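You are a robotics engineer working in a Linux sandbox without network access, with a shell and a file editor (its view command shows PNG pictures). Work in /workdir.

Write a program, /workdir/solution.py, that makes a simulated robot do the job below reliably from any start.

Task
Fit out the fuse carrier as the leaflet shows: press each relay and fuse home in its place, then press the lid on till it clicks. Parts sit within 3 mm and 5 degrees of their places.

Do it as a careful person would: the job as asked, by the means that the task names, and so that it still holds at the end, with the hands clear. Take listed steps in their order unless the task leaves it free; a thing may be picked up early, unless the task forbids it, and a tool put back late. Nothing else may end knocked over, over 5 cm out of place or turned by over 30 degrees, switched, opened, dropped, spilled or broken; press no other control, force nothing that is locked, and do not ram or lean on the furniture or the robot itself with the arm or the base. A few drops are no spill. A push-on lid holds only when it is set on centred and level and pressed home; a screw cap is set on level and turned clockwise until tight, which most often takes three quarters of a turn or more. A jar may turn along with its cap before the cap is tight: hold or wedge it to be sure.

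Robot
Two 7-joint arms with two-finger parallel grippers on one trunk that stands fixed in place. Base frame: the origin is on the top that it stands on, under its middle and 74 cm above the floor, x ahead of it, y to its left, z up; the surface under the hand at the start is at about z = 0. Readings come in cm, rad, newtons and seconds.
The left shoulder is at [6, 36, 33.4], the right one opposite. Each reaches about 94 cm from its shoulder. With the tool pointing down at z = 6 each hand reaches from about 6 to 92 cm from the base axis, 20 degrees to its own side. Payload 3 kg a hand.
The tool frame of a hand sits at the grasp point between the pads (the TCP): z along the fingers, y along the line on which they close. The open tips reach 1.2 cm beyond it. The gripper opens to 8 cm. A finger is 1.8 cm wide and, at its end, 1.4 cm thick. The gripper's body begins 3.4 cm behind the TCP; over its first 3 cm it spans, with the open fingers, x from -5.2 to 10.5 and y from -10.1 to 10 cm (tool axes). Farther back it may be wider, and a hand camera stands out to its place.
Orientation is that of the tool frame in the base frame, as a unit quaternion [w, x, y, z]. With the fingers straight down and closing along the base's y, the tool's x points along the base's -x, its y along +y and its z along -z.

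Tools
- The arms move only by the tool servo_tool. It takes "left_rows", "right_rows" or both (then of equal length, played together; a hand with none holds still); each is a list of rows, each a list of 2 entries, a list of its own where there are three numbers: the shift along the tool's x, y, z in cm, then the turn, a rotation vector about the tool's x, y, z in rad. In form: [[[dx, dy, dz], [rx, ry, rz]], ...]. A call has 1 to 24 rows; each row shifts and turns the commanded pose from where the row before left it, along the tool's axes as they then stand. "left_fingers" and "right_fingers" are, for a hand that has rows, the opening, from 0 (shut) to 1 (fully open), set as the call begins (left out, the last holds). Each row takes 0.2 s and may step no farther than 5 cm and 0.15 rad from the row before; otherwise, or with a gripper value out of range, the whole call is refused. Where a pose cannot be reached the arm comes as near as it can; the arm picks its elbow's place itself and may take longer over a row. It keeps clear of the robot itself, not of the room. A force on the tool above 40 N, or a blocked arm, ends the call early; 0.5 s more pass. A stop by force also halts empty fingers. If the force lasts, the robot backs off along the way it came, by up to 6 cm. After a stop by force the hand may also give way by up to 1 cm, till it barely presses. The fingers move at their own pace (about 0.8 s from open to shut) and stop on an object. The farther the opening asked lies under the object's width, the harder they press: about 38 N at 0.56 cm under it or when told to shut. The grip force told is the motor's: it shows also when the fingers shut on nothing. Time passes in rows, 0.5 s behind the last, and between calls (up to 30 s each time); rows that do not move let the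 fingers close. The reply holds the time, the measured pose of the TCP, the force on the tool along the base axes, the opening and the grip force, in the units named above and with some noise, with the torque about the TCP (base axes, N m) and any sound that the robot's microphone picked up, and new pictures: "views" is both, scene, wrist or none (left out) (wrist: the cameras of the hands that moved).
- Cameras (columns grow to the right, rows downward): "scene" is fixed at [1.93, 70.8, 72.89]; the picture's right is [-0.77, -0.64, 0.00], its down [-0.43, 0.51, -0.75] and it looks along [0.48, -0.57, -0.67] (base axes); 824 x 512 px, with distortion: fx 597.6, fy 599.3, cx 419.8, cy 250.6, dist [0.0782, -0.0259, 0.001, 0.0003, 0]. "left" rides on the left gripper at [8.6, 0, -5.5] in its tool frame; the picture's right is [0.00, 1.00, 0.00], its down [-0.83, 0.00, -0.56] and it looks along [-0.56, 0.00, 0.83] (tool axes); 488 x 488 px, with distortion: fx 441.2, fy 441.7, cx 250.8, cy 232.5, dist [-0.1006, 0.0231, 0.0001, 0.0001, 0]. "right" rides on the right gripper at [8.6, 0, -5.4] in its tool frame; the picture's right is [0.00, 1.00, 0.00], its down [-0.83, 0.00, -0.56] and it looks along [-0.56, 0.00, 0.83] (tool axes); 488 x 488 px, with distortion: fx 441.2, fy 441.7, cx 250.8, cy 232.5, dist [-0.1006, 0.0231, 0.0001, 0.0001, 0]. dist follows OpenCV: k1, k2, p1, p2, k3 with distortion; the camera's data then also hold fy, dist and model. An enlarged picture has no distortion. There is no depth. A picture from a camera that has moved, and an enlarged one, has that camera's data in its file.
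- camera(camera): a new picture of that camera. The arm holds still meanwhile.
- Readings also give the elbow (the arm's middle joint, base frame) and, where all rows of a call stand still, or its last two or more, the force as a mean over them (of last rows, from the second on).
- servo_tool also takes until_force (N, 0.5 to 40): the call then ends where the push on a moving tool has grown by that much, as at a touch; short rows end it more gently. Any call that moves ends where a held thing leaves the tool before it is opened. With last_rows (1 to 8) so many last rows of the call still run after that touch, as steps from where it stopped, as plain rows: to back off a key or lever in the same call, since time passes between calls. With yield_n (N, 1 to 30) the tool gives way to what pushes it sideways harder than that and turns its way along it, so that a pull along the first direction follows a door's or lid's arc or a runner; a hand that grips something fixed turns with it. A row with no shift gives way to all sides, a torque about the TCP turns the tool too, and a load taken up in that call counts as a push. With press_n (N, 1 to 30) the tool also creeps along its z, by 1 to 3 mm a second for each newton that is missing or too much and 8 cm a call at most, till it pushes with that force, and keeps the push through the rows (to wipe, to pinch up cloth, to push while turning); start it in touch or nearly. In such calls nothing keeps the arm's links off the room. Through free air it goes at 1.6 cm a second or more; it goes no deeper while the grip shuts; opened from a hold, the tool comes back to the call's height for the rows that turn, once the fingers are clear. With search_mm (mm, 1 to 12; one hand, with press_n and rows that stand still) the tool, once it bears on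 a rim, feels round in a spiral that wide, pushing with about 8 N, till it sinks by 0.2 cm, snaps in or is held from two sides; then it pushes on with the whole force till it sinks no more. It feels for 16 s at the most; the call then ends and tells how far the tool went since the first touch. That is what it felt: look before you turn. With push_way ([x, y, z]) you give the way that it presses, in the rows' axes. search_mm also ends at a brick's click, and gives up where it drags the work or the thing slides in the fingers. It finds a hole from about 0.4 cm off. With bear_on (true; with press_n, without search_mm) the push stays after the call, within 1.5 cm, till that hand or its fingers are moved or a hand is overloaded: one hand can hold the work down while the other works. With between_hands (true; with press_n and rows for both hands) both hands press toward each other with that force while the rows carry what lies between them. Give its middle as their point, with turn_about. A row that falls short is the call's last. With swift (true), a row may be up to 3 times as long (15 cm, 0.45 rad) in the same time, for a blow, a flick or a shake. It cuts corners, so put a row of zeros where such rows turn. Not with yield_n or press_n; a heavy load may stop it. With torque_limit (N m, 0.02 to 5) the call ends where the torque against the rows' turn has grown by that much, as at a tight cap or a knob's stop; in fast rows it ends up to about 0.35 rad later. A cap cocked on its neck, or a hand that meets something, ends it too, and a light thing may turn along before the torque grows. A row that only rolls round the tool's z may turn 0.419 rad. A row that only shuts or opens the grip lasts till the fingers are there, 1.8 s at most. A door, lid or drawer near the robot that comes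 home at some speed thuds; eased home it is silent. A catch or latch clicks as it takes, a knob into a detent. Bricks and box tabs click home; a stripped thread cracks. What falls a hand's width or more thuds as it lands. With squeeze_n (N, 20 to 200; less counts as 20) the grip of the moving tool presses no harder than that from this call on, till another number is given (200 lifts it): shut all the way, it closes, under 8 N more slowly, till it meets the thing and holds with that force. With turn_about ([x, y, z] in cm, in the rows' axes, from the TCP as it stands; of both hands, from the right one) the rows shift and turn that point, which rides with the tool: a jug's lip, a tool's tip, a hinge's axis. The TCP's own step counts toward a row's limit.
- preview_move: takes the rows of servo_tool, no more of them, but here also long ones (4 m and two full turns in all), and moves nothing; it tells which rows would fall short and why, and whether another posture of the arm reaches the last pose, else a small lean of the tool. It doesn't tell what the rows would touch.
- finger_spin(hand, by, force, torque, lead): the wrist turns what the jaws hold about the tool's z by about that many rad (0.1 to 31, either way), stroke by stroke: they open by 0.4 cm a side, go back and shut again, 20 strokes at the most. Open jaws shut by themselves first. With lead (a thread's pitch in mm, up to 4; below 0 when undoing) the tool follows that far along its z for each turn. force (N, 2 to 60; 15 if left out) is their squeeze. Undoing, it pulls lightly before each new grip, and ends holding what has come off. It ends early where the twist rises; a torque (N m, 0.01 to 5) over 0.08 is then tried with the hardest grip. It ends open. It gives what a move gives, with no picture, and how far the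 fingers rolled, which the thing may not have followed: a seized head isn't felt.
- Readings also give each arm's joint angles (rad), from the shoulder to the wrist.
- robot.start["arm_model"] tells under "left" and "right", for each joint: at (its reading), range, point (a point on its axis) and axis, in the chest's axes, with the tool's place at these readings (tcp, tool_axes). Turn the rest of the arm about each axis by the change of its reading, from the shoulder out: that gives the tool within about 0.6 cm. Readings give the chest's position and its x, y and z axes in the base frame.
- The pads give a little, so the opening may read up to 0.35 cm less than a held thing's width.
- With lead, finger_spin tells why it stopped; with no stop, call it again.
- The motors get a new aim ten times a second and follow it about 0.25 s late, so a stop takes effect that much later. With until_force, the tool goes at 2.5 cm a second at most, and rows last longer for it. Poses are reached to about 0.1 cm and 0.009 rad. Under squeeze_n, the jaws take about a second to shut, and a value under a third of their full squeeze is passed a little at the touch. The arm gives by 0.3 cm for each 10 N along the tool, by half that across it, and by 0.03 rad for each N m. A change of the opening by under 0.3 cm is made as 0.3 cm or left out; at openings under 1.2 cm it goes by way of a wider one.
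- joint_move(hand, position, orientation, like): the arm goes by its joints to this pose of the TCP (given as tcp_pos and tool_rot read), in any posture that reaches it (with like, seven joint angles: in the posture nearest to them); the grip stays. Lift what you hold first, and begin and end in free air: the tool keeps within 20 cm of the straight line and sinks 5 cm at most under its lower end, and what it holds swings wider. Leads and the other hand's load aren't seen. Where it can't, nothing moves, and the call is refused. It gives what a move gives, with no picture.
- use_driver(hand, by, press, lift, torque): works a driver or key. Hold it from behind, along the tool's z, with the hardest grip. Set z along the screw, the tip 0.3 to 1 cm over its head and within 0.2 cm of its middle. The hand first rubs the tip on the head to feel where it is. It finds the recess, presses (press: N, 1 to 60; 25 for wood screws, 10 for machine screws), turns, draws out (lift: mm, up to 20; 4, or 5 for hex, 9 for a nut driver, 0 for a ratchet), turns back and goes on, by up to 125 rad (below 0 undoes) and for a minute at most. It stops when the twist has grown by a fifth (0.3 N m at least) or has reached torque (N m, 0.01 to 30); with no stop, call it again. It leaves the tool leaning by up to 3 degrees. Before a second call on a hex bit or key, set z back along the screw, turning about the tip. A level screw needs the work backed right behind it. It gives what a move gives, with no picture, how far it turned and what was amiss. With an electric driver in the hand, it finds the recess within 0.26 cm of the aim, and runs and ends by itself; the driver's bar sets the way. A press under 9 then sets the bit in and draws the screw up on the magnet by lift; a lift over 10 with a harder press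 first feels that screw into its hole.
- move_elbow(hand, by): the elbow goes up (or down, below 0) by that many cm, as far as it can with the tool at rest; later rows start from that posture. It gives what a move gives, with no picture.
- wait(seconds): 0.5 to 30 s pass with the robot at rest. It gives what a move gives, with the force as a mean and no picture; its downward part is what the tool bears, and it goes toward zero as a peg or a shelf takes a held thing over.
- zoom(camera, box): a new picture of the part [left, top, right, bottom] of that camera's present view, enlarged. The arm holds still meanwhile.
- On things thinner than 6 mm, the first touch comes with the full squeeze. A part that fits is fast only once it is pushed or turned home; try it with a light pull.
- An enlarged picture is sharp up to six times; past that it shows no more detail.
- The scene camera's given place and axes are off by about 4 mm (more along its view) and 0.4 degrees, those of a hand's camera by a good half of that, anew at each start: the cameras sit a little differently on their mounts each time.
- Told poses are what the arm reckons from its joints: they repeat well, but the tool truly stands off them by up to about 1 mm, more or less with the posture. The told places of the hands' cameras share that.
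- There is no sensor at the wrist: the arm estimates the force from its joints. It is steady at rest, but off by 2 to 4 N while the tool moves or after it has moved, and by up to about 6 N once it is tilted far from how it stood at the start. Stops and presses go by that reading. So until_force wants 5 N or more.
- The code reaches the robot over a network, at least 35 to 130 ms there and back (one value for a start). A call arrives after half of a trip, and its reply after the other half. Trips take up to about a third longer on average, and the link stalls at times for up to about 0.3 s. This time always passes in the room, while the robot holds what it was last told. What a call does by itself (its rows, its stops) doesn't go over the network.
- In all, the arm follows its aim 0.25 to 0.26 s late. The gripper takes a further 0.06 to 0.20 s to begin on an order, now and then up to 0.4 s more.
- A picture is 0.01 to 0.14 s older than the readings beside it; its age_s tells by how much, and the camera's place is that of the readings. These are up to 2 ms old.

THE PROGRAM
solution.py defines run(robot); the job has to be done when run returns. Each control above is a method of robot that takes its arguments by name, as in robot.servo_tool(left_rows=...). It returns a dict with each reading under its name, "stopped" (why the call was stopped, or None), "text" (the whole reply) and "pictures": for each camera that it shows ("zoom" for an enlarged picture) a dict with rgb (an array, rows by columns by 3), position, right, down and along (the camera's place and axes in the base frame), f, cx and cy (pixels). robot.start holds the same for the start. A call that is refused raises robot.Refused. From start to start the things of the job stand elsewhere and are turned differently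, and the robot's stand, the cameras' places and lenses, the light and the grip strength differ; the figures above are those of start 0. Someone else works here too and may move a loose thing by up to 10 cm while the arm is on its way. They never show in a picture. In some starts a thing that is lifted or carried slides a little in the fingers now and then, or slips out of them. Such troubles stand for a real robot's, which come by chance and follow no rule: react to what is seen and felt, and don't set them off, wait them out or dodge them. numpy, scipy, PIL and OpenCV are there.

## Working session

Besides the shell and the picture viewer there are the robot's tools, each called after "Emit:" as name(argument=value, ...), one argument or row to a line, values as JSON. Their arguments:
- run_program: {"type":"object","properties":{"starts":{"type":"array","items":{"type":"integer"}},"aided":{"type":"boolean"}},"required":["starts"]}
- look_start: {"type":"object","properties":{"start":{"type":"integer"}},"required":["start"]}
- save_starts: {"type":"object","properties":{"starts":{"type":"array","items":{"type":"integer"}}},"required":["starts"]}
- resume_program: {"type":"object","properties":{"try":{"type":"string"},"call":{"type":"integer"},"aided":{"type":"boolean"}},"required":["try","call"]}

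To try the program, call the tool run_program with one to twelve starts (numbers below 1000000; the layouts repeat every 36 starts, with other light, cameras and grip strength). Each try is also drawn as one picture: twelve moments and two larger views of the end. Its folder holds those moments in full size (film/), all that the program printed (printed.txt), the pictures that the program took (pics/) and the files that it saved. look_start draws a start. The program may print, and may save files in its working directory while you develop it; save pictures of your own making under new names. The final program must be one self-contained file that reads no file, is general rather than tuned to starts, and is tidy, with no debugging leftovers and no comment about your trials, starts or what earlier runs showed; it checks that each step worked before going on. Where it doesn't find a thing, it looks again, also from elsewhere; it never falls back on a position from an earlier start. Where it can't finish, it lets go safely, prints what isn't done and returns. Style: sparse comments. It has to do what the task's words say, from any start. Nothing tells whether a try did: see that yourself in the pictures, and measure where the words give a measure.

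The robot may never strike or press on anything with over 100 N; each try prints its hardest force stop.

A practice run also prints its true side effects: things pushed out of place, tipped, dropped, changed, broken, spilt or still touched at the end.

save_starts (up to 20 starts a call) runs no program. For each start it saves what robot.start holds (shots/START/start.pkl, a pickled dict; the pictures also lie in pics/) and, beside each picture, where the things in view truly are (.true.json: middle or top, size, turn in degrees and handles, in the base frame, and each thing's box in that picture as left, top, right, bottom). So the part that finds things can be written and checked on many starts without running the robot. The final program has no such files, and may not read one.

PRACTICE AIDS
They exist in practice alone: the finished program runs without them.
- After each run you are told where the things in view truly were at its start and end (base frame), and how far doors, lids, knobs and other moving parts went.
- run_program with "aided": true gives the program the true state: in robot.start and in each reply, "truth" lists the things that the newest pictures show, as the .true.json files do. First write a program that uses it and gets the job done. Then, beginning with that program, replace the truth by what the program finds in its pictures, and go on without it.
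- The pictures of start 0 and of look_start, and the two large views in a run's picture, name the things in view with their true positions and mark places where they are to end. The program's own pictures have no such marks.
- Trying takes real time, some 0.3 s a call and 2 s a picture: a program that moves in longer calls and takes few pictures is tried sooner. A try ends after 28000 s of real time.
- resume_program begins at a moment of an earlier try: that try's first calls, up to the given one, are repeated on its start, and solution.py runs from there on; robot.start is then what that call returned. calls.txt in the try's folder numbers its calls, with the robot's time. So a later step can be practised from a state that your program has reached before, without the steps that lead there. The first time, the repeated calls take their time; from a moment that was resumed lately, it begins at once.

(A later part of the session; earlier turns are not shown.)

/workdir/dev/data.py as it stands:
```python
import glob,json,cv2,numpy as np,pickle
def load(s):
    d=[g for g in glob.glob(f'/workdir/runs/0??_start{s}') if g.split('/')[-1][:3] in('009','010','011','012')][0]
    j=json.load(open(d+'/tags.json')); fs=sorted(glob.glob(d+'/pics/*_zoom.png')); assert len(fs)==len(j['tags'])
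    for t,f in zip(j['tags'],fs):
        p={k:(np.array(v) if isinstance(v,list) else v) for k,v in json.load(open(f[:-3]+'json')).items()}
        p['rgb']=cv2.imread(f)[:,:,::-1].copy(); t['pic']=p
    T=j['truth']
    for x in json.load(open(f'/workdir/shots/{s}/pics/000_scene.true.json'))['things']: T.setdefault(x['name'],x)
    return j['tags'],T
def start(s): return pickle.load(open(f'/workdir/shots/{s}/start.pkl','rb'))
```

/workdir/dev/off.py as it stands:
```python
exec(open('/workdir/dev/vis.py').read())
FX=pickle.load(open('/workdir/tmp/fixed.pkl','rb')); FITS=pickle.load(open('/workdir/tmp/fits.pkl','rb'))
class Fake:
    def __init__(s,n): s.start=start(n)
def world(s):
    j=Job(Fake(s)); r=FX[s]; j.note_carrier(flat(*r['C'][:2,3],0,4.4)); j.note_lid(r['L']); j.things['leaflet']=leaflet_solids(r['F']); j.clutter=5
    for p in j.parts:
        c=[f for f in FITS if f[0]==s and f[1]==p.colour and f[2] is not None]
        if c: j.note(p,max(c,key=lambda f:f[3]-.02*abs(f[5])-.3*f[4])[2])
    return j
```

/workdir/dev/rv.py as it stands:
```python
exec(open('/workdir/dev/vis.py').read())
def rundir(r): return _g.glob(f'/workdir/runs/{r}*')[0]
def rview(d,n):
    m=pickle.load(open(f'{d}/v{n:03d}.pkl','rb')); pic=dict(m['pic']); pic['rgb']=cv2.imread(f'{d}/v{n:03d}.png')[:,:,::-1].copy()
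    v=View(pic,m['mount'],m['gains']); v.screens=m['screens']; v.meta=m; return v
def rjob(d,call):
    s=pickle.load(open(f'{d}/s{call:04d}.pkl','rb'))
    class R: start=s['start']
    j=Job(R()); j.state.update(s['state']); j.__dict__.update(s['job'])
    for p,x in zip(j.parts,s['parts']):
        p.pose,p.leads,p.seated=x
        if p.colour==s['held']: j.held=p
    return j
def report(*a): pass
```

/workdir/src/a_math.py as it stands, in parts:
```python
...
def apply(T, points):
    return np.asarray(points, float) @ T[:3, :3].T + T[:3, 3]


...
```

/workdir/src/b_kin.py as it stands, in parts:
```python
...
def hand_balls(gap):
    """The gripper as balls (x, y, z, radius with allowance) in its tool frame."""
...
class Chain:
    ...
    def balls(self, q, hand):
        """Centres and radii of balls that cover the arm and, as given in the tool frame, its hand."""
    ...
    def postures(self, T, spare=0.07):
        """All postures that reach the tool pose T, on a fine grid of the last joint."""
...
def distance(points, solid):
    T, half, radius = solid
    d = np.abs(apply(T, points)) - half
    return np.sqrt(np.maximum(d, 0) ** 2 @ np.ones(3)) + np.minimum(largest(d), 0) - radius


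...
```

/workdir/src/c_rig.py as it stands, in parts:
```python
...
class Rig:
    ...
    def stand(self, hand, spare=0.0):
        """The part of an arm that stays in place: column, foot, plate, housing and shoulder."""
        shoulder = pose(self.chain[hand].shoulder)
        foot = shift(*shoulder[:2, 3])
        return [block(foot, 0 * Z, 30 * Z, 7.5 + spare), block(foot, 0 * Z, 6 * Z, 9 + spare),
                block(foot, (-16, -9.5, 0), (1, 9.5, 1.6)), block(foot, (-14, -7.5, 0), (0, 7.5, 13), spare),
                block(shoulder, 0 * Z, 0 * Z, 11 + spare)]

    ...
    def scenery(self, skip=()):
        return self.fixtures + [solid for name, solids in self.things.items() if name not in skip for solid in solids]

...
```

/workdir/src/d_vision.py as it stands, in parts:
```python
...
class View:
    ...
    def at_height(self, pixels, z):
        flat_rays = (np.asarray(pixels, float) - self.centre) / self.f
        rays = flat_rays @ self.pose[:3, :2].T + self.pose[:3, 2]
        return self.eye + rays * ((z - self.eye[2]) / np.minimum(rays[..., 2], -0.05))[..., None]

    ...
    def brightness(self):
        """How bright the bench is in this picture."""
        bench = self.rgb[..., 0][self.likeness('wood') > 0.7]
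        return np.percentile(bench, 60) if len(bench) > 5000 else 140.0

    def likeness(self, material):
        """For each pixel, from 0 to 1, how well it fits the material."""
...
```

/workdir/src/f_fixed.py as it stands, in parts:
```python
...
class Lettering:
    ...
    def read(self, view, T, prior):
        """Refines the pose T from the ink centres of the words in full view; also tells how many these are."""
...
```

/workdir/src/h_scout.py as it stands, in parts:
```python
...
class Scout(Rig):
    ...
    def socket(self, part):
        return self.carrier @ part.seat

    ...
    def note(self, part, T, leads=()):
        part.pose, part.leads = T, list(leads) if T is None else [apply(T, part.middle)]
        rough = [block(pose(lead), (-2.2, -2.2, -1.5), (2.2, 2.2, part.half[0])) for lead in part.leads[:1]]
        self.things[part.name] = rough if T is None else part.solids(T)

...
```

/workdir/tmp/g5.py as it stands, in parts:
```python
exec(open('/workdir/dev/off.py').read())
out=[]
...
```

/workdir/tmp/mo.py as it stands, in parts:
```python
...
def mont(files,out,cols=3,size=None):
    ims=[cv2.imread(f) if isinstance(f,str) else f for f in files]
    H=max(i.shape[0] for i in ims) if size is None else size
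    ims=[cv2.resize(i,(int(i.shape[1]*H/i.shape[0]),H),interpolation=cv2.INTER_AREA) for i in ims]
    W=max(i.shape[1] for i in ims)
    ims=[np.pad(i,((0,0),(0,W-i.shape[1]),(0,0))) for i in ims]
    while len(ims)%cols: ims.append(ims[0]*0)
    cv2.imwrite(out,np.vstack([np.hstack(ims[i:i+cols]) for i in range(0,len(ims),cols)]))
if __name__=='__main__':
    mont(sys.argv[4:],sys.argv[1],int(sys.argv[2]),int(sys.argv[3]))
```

View /workdir/tmp/m.png

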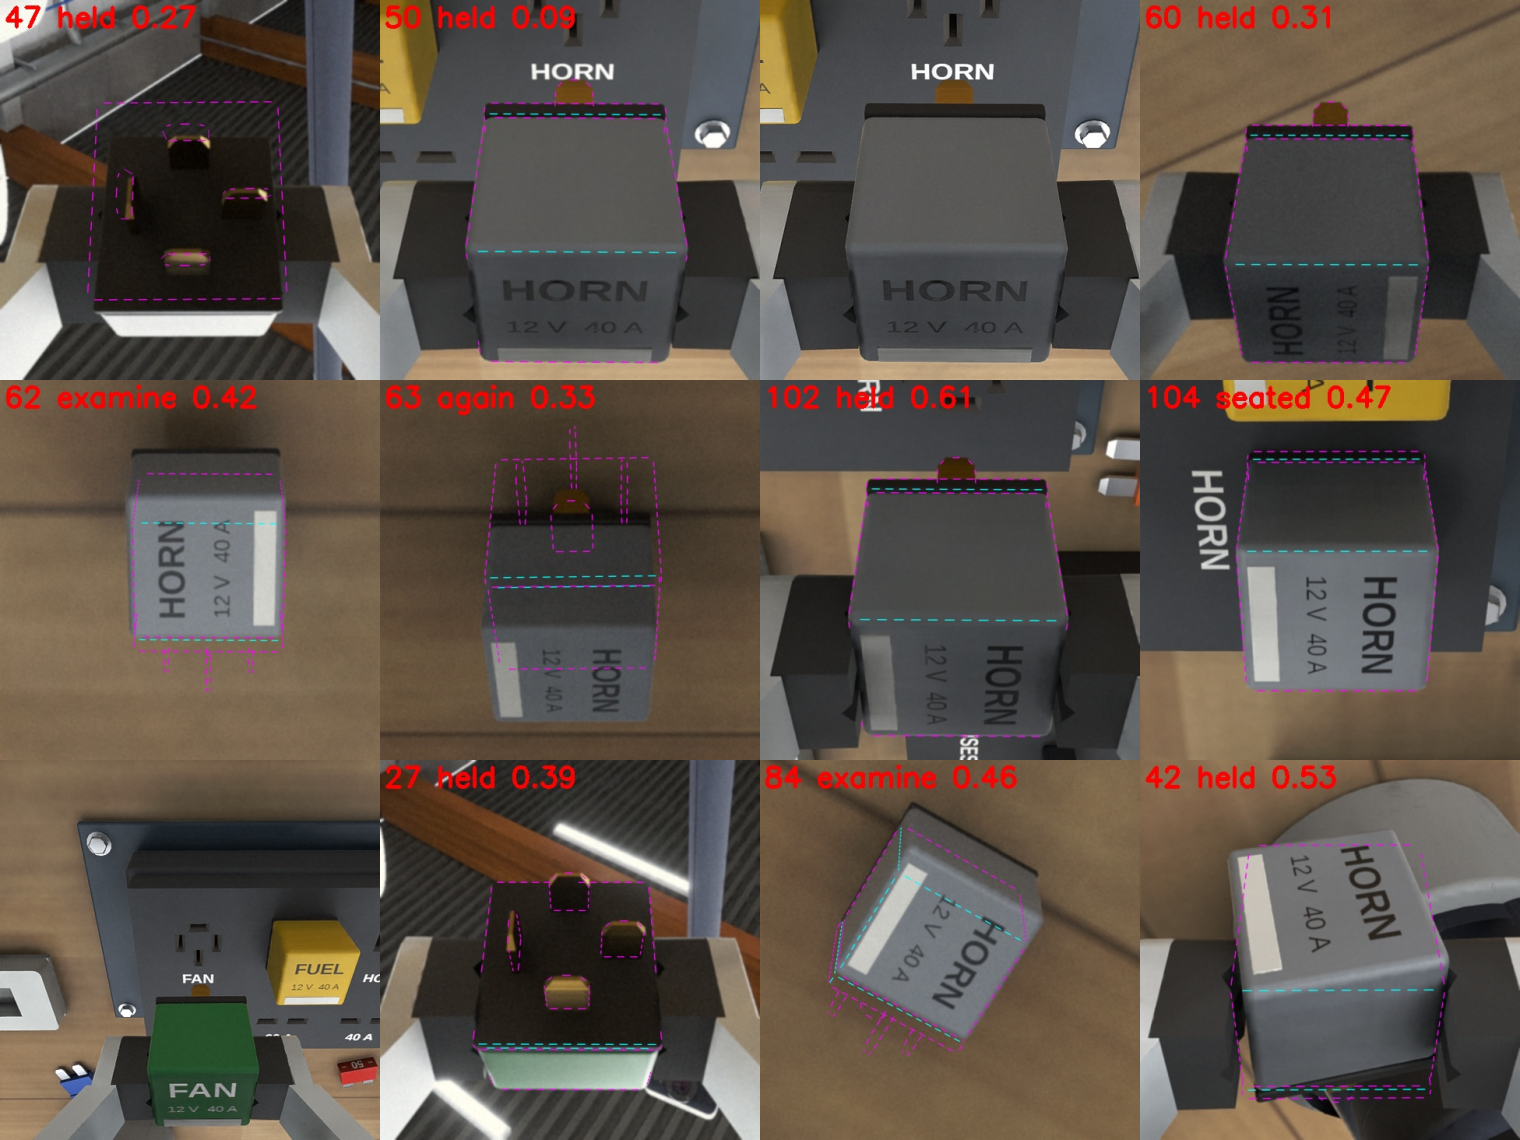

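```bash
cd /workdir && grep -n -B7 -A6 "stops so far" runs/023_start9/printed.txt | head -30 | cut -c1-260; echo; grep -n -B8 "#42 held" runs/023_start3/printed.txt | cut -c1-200; echo; grep -n "#78 held" -B12 -A3 runs/023_start3/printed.txt | cut -c1-160; for s in 3 9; do grep -c REFUSED runs/023_start$s/printed.txt; grep "^-- call\|^== " runs/023_start$s/printed.txt | wc -l; done
```

```text
419-  [563] jo r  [27.22, -2.39, 11.28] F [-1.7, -0.2, 1.5] g 0.82  
420-   #84 held red r0.76 [27.23 -2.32  9.62] tilt 1 | err [-0.07 -0.02  0.02] tilt 0 | slid [ 0.04  0.03 -0.03] [ 0.55 -0.02  0.34]
421-   carrier right 4 [30.   -7.04  4.48] [ 0.02 -0.1   0.6 ]
422-  [566] se r  [27.17, -2.5, 10.96] F [-1.5, 0.0, 1.8] g 0.82  
423-  [567] se r  [27.1, -2.55, 8.07] F [-1.3, -0.7, 1.3] g 0.82  
424-  [569] se r  [27.2, -2.52, 8.2] F [-0.7, 0.0, 0.4] g 0.82  
425-  [572] se r {'press': 8.0} [27.16, -2.48, 7.2] F [-1.1, 0.6, 4.3] g 0.82  
426:  [574] se r {'press': 28.0} [27.18, -2.36, 6.12] F [-0.2, -0.9, 0.7] g 0.78 stopped in row 6 (right hand): the force on the tool passed its limit at 40 N (the reading heard: snap|stops so far: 1, the hardest at 40 N
427:  [575] se r {'f': 0.15} [27.18, -2.36, 6.12] F [0.0, -1.0, 0.4] g 1.19  stops so far: 1, the hardest at 40 N
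428:  [576] se r  [27.21, -2.36, 11.36] F [-0.8, -0.7, -0.5] g 1.19  stops so far: 1, the hardest at 40 N
429-   #86 seated red r0.99 [27.19 -2.47  4.96] tilt 1 | err [-0.01 -0.07  0.06] tilt 0
430--- call 474
431--- call 474
432-== find orange 40 A fuse
433:  [580] jo r  [57.83, -12.45, 47.12] F [-1.4, -0.8, -2.4] g 1.19  stops so far: 1, the hardest at 40 N
434:  [582] jo r  [54.17, -29.85, 84.86] F [-3.0, 1.4, -3.1] g 1.19  stops so far: 1, the hardest at 40 N
435:  [583] jo r  [54.44, -63.38, 51.93] F [-1.5, 1.4, -0.7] g 1.19  stops so far: 1, the hardest at 40 N
436:  [586] jo r  [32.88, -69.76, 34.29] F [-1.4, -1.6, 1.5] g 1.19  stops so far: 1, the hardest at 40 N
437-   PV left hand would fall short: row 1 (row 1: joint 2, 7 at its end (1 is at the shoulder); short by 49.2 cm and 0.995 rad; no clear posture reaches the last pose from here)
438-the left arm has no posture for that place
439:  [591] jo r  [26.09, -52.66, 35.5] F [-0.6, -0.5, -0.5] g 1.19  stops so far: 1, the hardest at 40 N
440:  [592] se r {'f': 0.0} [26.11, -52.65, 35.48] F [-0.4, -0.6, -0.7] g 0.0  stops so far: 1, the hardest at 40 N
441-   #88 examine orange r1.05 [ 17.13 -41.02   0.45] tilt 89 | err [-0.07 -0.22  0.05] tilt 87
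442-== pick_up orange 40 A fuse
443-   plan_pick 0.1s None
444-   plan_drag 1.6s [ -2.72 -10.14   0.  ]
445-== drag orange 40 A fuse
446:  [595] se r {'f': 0.0} [26.11, -52.65, 35.49] F [-0.4, -0.6, -0.6] g 0.0  stops so far: 1, the hardest at 40 N
447-   PV right hand would fall short: row 1 (row 1: the arm would meet the robot's body; short by 0.5 cm and 0.017 rad; no clear posture reaches the last pose from here; it does with the tool turned by [-0.105, 0.175, 0.157] rad about the base axes)
448-Trying again: the right arm has no posture for that place

165-   #41 again grey r0.93 [ 2.12 -8.51  1.39] tilt 91 | err [-0.08  0.09 -0.01] tilt 90
166-   #41 again2 grey r0.93 [ 2.12 -8.5   1.37] tilt 90 | err [-0.08  0.1  -0.03] tilt 90
167-   plan_pick 1.6s ('left', np.float64(5.7), array([ 2.16, -9.22,  2.62]), 17, np.float64(4.4))
168-  [232] se l {'f': 0.55} [2.18, -9.22, 9.59] F [1.0, 1.3, -0.8] g 4.42  
169-  [236] se l {'until': 10.0} [2.14, -9.2, 2.65] F [1.1, 1.5, -0.2] g 4.42  
170-  [237] se l {'f': 0.0} [2.15, -9.26, 2.86] F [0.8, 0.7, 3.7] g 2.94  
171-  [238] se l  [2.13, -9.2, 9.36] F [2.3, 0.4, -1.8] g 2.9  
172--- call 190
173:   #42 held grey r0.53 [ 1.93 -8.41  8.06] tilt 90 | err [-0.07  0.09  0.16] tilt 90 | slid [ 0.    0.07 -0.03] [-0.04  0.   -0.03]

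376-== pick_up grey HORN relay
377-   plan_pick 0.3s ('right', np.float64(0.5), array([35.92, 27.95,  2.77]), 0, np.float64(4.4))
378-  [480] se r {'f': 0.55} [33.73, 26.55, 22.25] F [-0.9, 1.1, 1.9] g 4.36  
379-  [481] jo r  [35.83, 27.94, 9.78] F [-0.3, -0.2, -0.2] g 4.36  
380-   #77 again grey r0.95 [36.01 28.01  1.79] tilt 2 | err [-0.09 -0.09 -0.11] tilt 0
381-   #77 again2 grey r0.92 [36.   28.01  1.8 ] tilt 0 | err [-0.1  -0.09 -0.1 ] tilt 0
382-   plan_pick 0.3s ('right', np.float64(0.4), array([35.99, 28.  ,  2.67]), 0, np.float64(4.4))
383-  [483] se r {'f': 0.55} [35.98, 28.03, 9.66] F [0.0, 0.1, 1.1] g 4.36  
384-  [486] se r {'until': 10.0} [35.96, 28.02, 2.61] F [0.3, 0.3, 1.6] g 4.36  
385-  [487] se r {'f': 0.0} [36.01, 27.99, 2.62] F [-0.2, -0.1, -1.4] g 2.81  
386-  [488] se r  [35.94, 27.97, 9.62] F [-0.2, 0.1, -1.5] g 2.81  
387--- call 409
388:   #78 held grey r1.00 [36.   27.97  8.86] tilt 2 | err [-0.1  -0.03 -0.14] tilt 1 | slid [-0.04  0.02 -0.06] [1.27 0.24 0.05]
389-== put_down grey HORN relay
390-   plan_put_down 0.8s 
391-  [492] jo r  [35.96, 28.03, 9.83] F [0.4, 0.8, -1.5] g 2.81  
1
148
0
231
```

```bash
cd /workdir && grep -n "left the tool" -B3 runs/023_start3/printed.txt runs/023_start9/printed.txt runs/021_start0/printed.txt | grep -v "Trying\|PV" | cut -c1-210; cat dev/vis.py | head -30
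```

```text
runs/023_start3/printed.txt-442-  [542] se r {'f': 0.55} [35.95, 31.87, 9.68] F [-0.1, 0.9, -0.1] g 4.42  
runs/023_start3/printed.txt-443-  [545] se r {'until': 10.0} [36.01, 31.92, 2.7] F [-0.8, 0.1, 1.1] g 4.42  
runs/023_start3/printed.txt-444-  [546] se r {'f': 0.0} [36.01, 31.91, 2.69] F [-0.9, -0.6, 1.2] g 2.81  
runs/023_start3/printed.txt:445:  [548] se r  [35.94, 31.89, 9.73] F [1.0, 1.4, -0.3] g 0.0 stopped in row 2 (right hand): the held thing left the tool; the commanded pose is now the 
--
runs/023_start3/printed.txt-465-== hand_over grey HORN relay
runs/023_start3/printed.txt-466-   plan_meeting 0.4s 
runs/023_start3/printed.txt:468:  [567] jo r  [37.71, 28.89, 16.98] F [-0.7, 0.4, 1.3] g 0.0 stopped (right hand): the held thing left the tool; the commanded pose is now the measured heard: thud
--
runs/023_start3/printed.txt-617-== put_down red 50 A fuse
runs/023_start3/printed.txt-618-   plan_put_down 1.1s 
runs/023_start3/printed.txt-619-  [753] jo l  [33.59, 1.01, 33.03] F [0.2, 0.4, -0.7] g 2.84  
runs/023_start3/printed.txt:620:  [754] jo l  [39.07, 12.43, 21.22] F [2.6, 2.9, -2.0] g 0.0 stopped (left hand): the held thing left the tool; the commanded pose is now the measured  heard: thud
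--
runs/023_start3/printed.txt-692-== insert red 50 A fuse
runs/023_start3/printed.txt-693-  [850] jo r  [44.17, -31.65, 56.09] F [-0.9, -0.6, 0.5] g 4.32  
runs/023_start3/printed.txt-694-  [853] jo r  [32.74, -69.81, 34.29] F [-0.7, 0.8, 0.9] g 4.32  
runs/023_start3/printed.txt:695:  [854] jo l  [32.12, -0.56, 23.26] F [-0.1, 0.1, 0.8] g 0.0 stopped (left hand): the held thing left the tool; the commanded pose is now the measured  heard: thud
--
runs/023_start9/printed.txt-233-  [312] se r {'f': 0.55} [36.13, 31.9, 9.88] F [0.0, -0.1, -0.2] g 4.49  
runs/023_start9/printed.txt-234-  [316] se r {'until': 10.0} [36.06, 31.9, 2.77] F [-2.5, 0.2, -0.5] g 4.49  
runs/023_start9/printed.txt-235-  [317] se r {'f': 0.0} [36.06, 31.9, 2.78] F [-2.4, 0.3, -0.5] g 2.79  
runs/023_start9/printed.txt:236:  [319] se r  [36.11, 31.9, 9.99] F [-0.9, 0.1, -2.0] g 0.0 stopped in row 3 (right hand): the held thing left the tool; the commanded pose is now the 
--
runs/021_start0/printed.txt-155-  [269] se r {'f': 0.55} [34.88, 31.26, 9.26] F [1.1, -0.4, -0.5] g 4.39  
runs/021_start0/printed.txt-156-  [272] se r {'until': 10.0} [36.73, 31.48, 2.12] F [0.1, -1.2, -0.7] g 4.39  
runs/021_start0/printed.txt-157-  [274] se r {'f': 0.0} [36.72, 31.49, 2.14] F [0.0, -1.2, -0.6] g 2.81  
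runs/021_start0/printed.txt:158:  [275] se r  [34.89, 31.2, 9.27] F [0.8, 0.3, -0.8] g 0.0 stopped in row 3 (right hand): the held thing left the tool; the commanded pose is now the 
--
runs/021_start0/printed.txt-716-   REFUSED joint_move it found no way there; nothing moved [ 1.32 -0.06 -0.68  2.79 -1.86  0.01 -0.77]
runs/021_start0/printed.txt-717-  [848] jo r  [22.47, -13.23, 9.49] F [2.2, -0.4, 0.0] g 2.71  
runs/021_start0/printed.txt-718-  [849] jo r  [28.51, -7.64, 13.39] F [0.8, -0.2, 0.0] g 2.71  
runs/021_start0/printed.txt:719:  [851] jo r  [34.99, -5.31, 20.14] F [1.2, -0.8, -0.4] g 0.0 stopped (right hand): the held thing left the tool; the commanded pose is now the measured heard: thud
--
runs/021_start0/printed.txt-825-   plan_put_down 1.2s 
runs/021_start0/printed.txt-826-  [1053] jo l  [46.68, 38.55, 21.7] F [0.3, -1.7, -1.3] g 2.81  
runs/021_start0/printed.txt-827-  [1055] jo l  [43.98, 52.01, 8.81] F [0.1, -0.3, -1.2] g 2.81  
runs/021_start0/printed.txt:828:  [1057] se l {'until': 7.0} [43.97, 52.06, 4.1] F [-0.6, -1.0, 0.2] g 0.0 stopped in row 4 (left hand): the held thing left the tool; the commanded pose is now the  
import sys,time; sys.path[:0]=['/workdir/dev','/workdir/tmp']
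from data import *; from mo import mont
import glob as _g
for _f in [_g.glob(f'/workdir/src/{c}_*.py')[0] for c in 'abdefgchij']: exec(compile(open(_f).read(),_f,'exec'))
np.set_printoptions(precision=2,suppress=True,linewidth=170)
def draw(view,shape,T,im=None,col=(255,0,255),txt=None):
    if im is None: im=np.clip(view.rgb,0,255).astype(np.uint8)[:,:,::-1].copy()
    p,a,_,_,cr=shape.outline(view,T)
    for u,v,c in zip(view.project(apply(T,p-.06*a)),view.project(apply(T,p+.06*a)),cr):
        cv2.line(im,tuple((u*16).astype(int)),tuple((v*16).astype(int)),(255,255,0) if c else col,1,cv2.LINE_AA,4)
    if txt: cv2.putText(im,txt,(5,30),0,1,(0,0,255),2)
    return im
def gains_of(tags,h):
    return np.mean([white_balance(t['pic']['rgb']) for t in tags if t['tag']=='full' and t['cam']==h],0)
PARTS={p.colour:p for p in make_parts()}
```

```bash
cd /workdir
cat > tmp/h1.py <<'X'
exec(open('/workdir/dev/off.py').read())
def top(j,centre,half=22,px=480,z=None):
    g=np.linspace(half,-half,px); P=np.stack(np.meshgrid(centre[0]+g,centre[1]+g,indexing='ij'),-1)
    im=np.full((px,px,3),235,np.uint8)
    for zz,col in ((12,(215,200,200)),(6,(190,170,170)),(0.3,(130,130,130)),(1.5,(90,90,90)),(4,(50,50,50))):
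        pts=np.c_[P.reshape(-1,2),np.full(px*px,zz)]
        m=np.zeros(px*px,bool)
        for s in j.scenery([p.name for p in j.parts])[2:]: m|=distance(pts,s)<0
        im[m.reshape(px,px)]=col
    C=dict(red=(0,0,255),orange=(0,128,255),yellow=(0,220,220),green=(0,160,0),blue=(255,0,0),grey=(200,120,200))
    to=lambda p:np.c_[(centre[1]+half-p[:,1]),(centre[0]+half-p[:,0])]*px/2/half
    for p in j.parts:
        if p.pose is None: continue
        cv2.polylines(im,[cv2.convexHull(to(apply(p.pose,p.corners)).astype(np.int32))],True,C[p.colour],1)
        cv2.fillPoly(im,[cv2.convexHull(to(apply(p.pose,p.corners[:8])).astype(np.int32))],C[p.colour])
    return im
if __name__=='__main__':
  ims=[]
  for s,c in ((1,'red'),(2,'orange'),(11,'green'),(13,'orange'),(14,'blue'),(17,'red'),(20,'blue'),(9,'orange')):
    j=world(s)
    for p in j.parts:
        if p.colour==c: break
        j.note(p,j.socket(p))
    im=top(j,p.leads[0],18,380); cv2.putText(im,f'{s} {c}',(5,20),0,.7,(0,0,255),2); ims.append(im)
  mont(ims,'tmp/m.png',4)
X
python tmp/h1.py; python - <<'X'
exec(open('/workdir/dev/rv.py').read())
d=rundir('023_start5')
v=rview(d,19); print(v.at_height([[60,365],[250,362],[340,360]],0))
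v=rview(d,14); print(v.at_height([[60,435],[400,435]],0))
v=rview(d,12); 
for p in ((238,245),(255,250),(245,275)): print(v.rgb[p[1],p[0]],cv2.cvtColor(v.rgb,cv2.COLOR_RGB2HSV)[p[1],p[0]],v.likeness('yellow')[p[1],p[0]],v.brightness())
X
```

```text
[[ -8.44  10.08   0.  ]
 [ -7.75 -15.39   0.  ]
 [ -7.33 -27.35   0.  ]]
[[ -8.39  28.11   0.  ]
 [ -8.19 -22.44   0.  ]]
[100.07  74.33  21.84] [ 40.26   0.78 100.07] 0.67594254 131.01262
[83.23 63.58 16.77] [42.26  0.8  83.23] 0.9937032 131.01262
[52.16 51.49 51.19] [18.31  0.02 52.16] 0.0 131.01262
```

View /workdir/tmp/m.png

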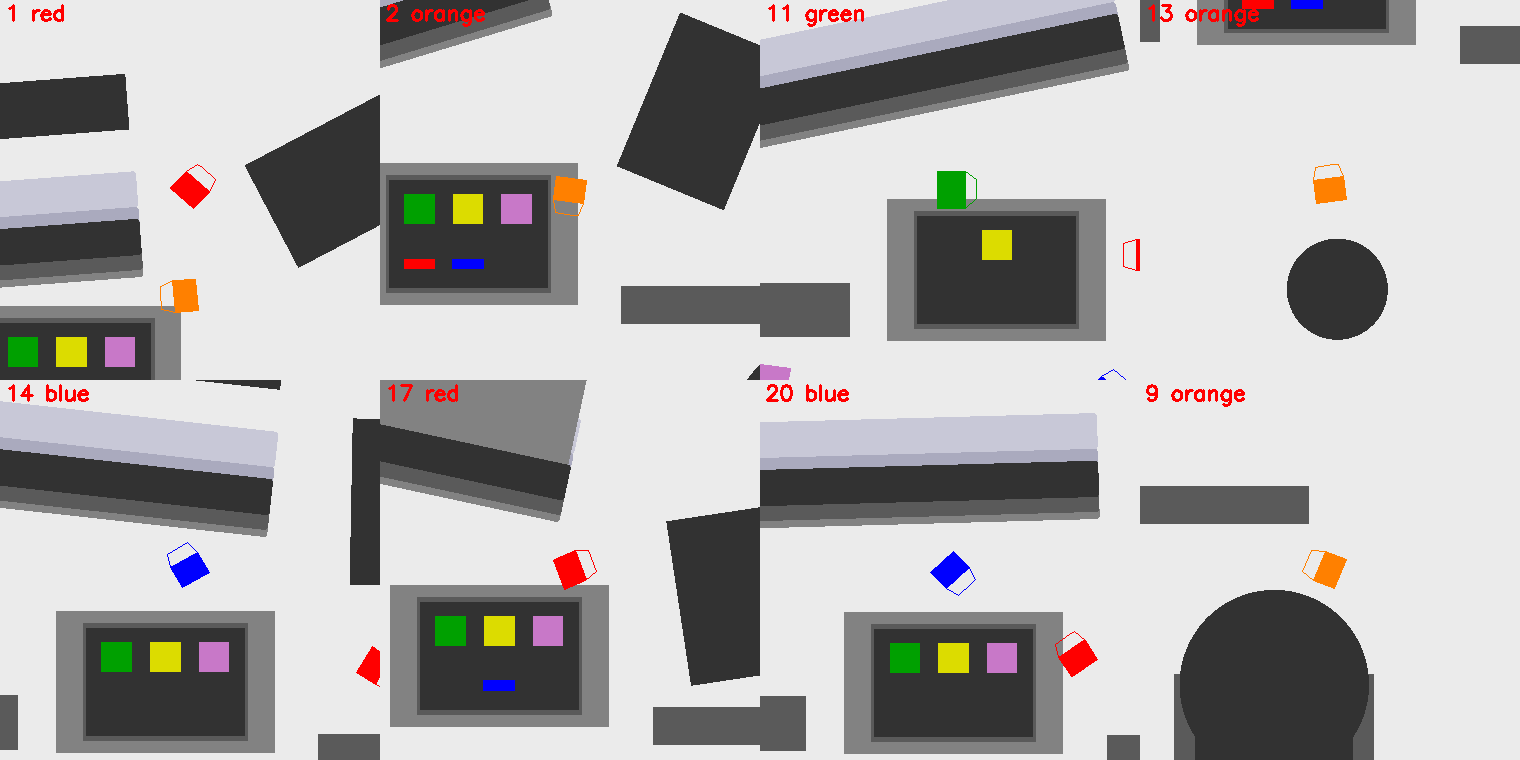

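```bash
cd /workdir && cat dev/t22.py | head -50; ls runs/023_start9/s0*.pkl | tail -36 | head -5; python - <<'X'
exec(open('/workdir/dev/rv.py').read())
d=rundir('023_start9')
j=rjob(d,835)
print(len(j.failures))
for h,g in j.failures[::2]:
    ch=j.chain[h]; b=hand_balls(0); q=ch.postures(g)
    c,r=ch.balls(q,b); st=j.stand('right')
    hd=np.array([distance(apply(g,b[:,:3]),s)-b[:,3] for s in st])
    i,k=np.unravel_index(hd.argmin(),hd.shape)
    arm=np.array([(distance(c[:,3:13],s)-r[3:13]).min(1) for s in st]).min(0)
    print(h,g[:3,3],'z',g[:3,2],'x',g[:3,0],'hand',round(hd.min(),1),i,b[k],'arm best',arm.max().round(1),len(q))
X
```

```text
def run(robot):
    j=Job(robot); rng=np.random.default_rng(0); out=[]
    for h in HANDS: j.line(h, shift(z=max(40 - j.tool(h)[2, 3], 0.1)) @ j.tool(h), gap=4.4)
    def probe(h,n,lo,hi,tag):
        for _ in range(n):
            for _ in range(200):
                T=hand_down(rng.uniform(lo,hi),rng.uniform(0,360),rng.uniform(-20,30))
                ch=j.chain[h]; q=ch.postures(T)
                if not len(q): continue
                g=clearance(*ch.balls(q,j.hand(h)),j.solids(h)[2:]).max()
                if -1.5<g<4.9: break
            D=inv(j.tool(h))@T
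            t=robot.preview_move(**{h+'_rows':[[D[:3,3].tolist(),rotvec(D).tolist()]]})['text']
            out.append(dict(tag=tag,h=h,T=T,text=t,q=j.joints(h),qo=j.joints(OTHER[h])))
    j.park('right'); j.travel('left',hand_down((32,0,36),-60))
    probe('left',120,(6,-40,2),(26,-10,24),'other0')
    j.swing('right',np.array([-1.5,-0.3,0.6,2.3,0.1,1.2,0.0])); j.swing('right',np.array([-2.1,-0.05,1.25,2.3,0,1.0,0.0])); print(j.joints('right'),j.tool('right'))
    probe('left',120,(6,-40,2),(26,-10,24),'other1')
    probe('left',120,(-2,-14,2),(18,16,20),'post')
    probe('left',100,(2,14,2),(24,50,20),'own')
    pickle.dump(out,open('probe.pkl','wb'))
    print(*sorted({''.join(c for c in o['text'] if not c.isdigit())[:330] for o in out})[:14],sep='\n')
runs/023_start9/s0522.pkl
runs/023_start9/s0539.pkl
runs/023_start9/s0548.pkl
runs/023_start9/s0555.pkl
runs/023_start9/s0562.pkl
38
right [ 17.39 -40.75   2.52] z [-0.68  0.26 -0.68] x [-0.71  0.    0.71] hand 1.1 0 [ 8.7  0.4 -5.4  2.1] arm best 6.3 178
right [ 16.27 -41.8    2.53] z [-0.43  0.59 -0.68] x [-0.18  0.68  0.71] hand 0.8 1 [ 0.9  -1.4   1.21  0.  ] arm best 3.1 110
right [ 16.25 -41.83   2.53] z [-0.43  0.59 -0.68] x [-0.18  0.68  0.71] hand 0.8 1 [ 0.9  -1.4   1.21  0.  ] arm best 3.1 110
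right [ 17.46 -41.67   2.31] z [-0.61  0.35 -0.71] x [-0.61  0.35  0.71] hand 0.8 0 [ 8.7 -0.4 -5.4  2.1] arm best 6.1 167
right [ 17.47 -41.67   2.32] z [-0.61  0.35 -0.71] x [-0.61  0.35  0.71] hand 0.8 0 [ 8.7 -0.4 -5.4  2.1] arm best 6.1 168
right [ 17.5  -41.6    2.32] z [-0.68  0.18 -0.71] x [-0.68  0.18  0.71] hand 0.8 0 [ 8.7  0.4 -5.4  2.1] arm best 5.5 161
right [ 17.44 -41.72   2.33] z [-0.61  0.35 -0.71] x [-0.61  0.35  0.71] hand 0.8 0 [ 8.7 -0.4 -5.4  2.1] arm best 6.1 165
right [ 17.49 -41.61   2.32] z [-0.68  0.18 -0.71] x [-0.68  0.18  0.71] hand 0.8 0 [ 8.7  0.4 -5.4  2.1] arm best 5.5 161
right [ 17.47 -41.75   2.33] z [-0.61  0.35 -0.71] x [-0.61  0.35  0.71] hand 0.9 0 [ 8.7 -0.4 -5.4  2.1] arm best 6.1 171
right [ 17.55 -41.59   2.32] z [-0.68  0.18 -0.71] x [-0.68  0.18  0.71] hand 0.9 0 [ 8.7  0.4 -5.4  2.1] arm best 5.7 163
right [ 17.48 -41.75   2.33] z [-0.61  0.35 -0.71] x [-0.61  0.35  0.71] hand 0.9 0 [ 8.7 -0.4 -5.4  2.1] arm best 6.1 171
right [ 17.5  -41.6    2.31] z [-0.68  0.18 -0.71] x [-0.68  0.18  0.71] hand 0.8 0 [ 8.7  0.4 -5.4  2.1] arm best 5.5 161
right [ 17.46 -41.74   2.33] z [-0.61  0.35 -0.71] x [-0.61  0.35  0.71] hand 0.9 0 [ 8.7 -0.4 -5.4  2.1] arm best 6.1 168
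right [ 17.52 -41.62   2.32] z [-0.68  0.18 -0.71] x [-0.68  0.18  0.71] hand 0.8 0 [ 8.7  0.4 -5.4  2.1] arm best 5.7 163
right [ 17.69 -41.72   2.33] z [-0.71  0.   -0.71] x [-0.71  0.    0.71] hand 1.2 0 [ 8.7  0.4 -5.4  2.1] arm best 4.1 134
right [ 17.71 -41.65   2.31] z [-0.71  0.   -0.71] x [-0.71  0.    0.71] hand 1.1 0 [ 8.7  0.4 -5.4  2.1] arm best 4.1 135
right [ 17.71 -41.65   2.31] z [-0.71  0.   -0.71] x [-0.71  0.    0.71] hand 1.1 0 [ 8.7  0.4 -5.4  2.1] arm best 4.1 135
right [ 17.71 -41.65   2.31] z [-0.71  0.   -0.71] x [-0.71  0.    0.71] hand 1.1 0 [ 8.7  0.4 -5.4  2.1] arm best 4.1 135
right [ 17.71 -41.65   2.31] z [-0.71  0.   -0.71] x [-0.71  0.    0.71] hand 1.1 0 [ 8.7  0.4 -5.4  2.1] arm best 4.1 135
```

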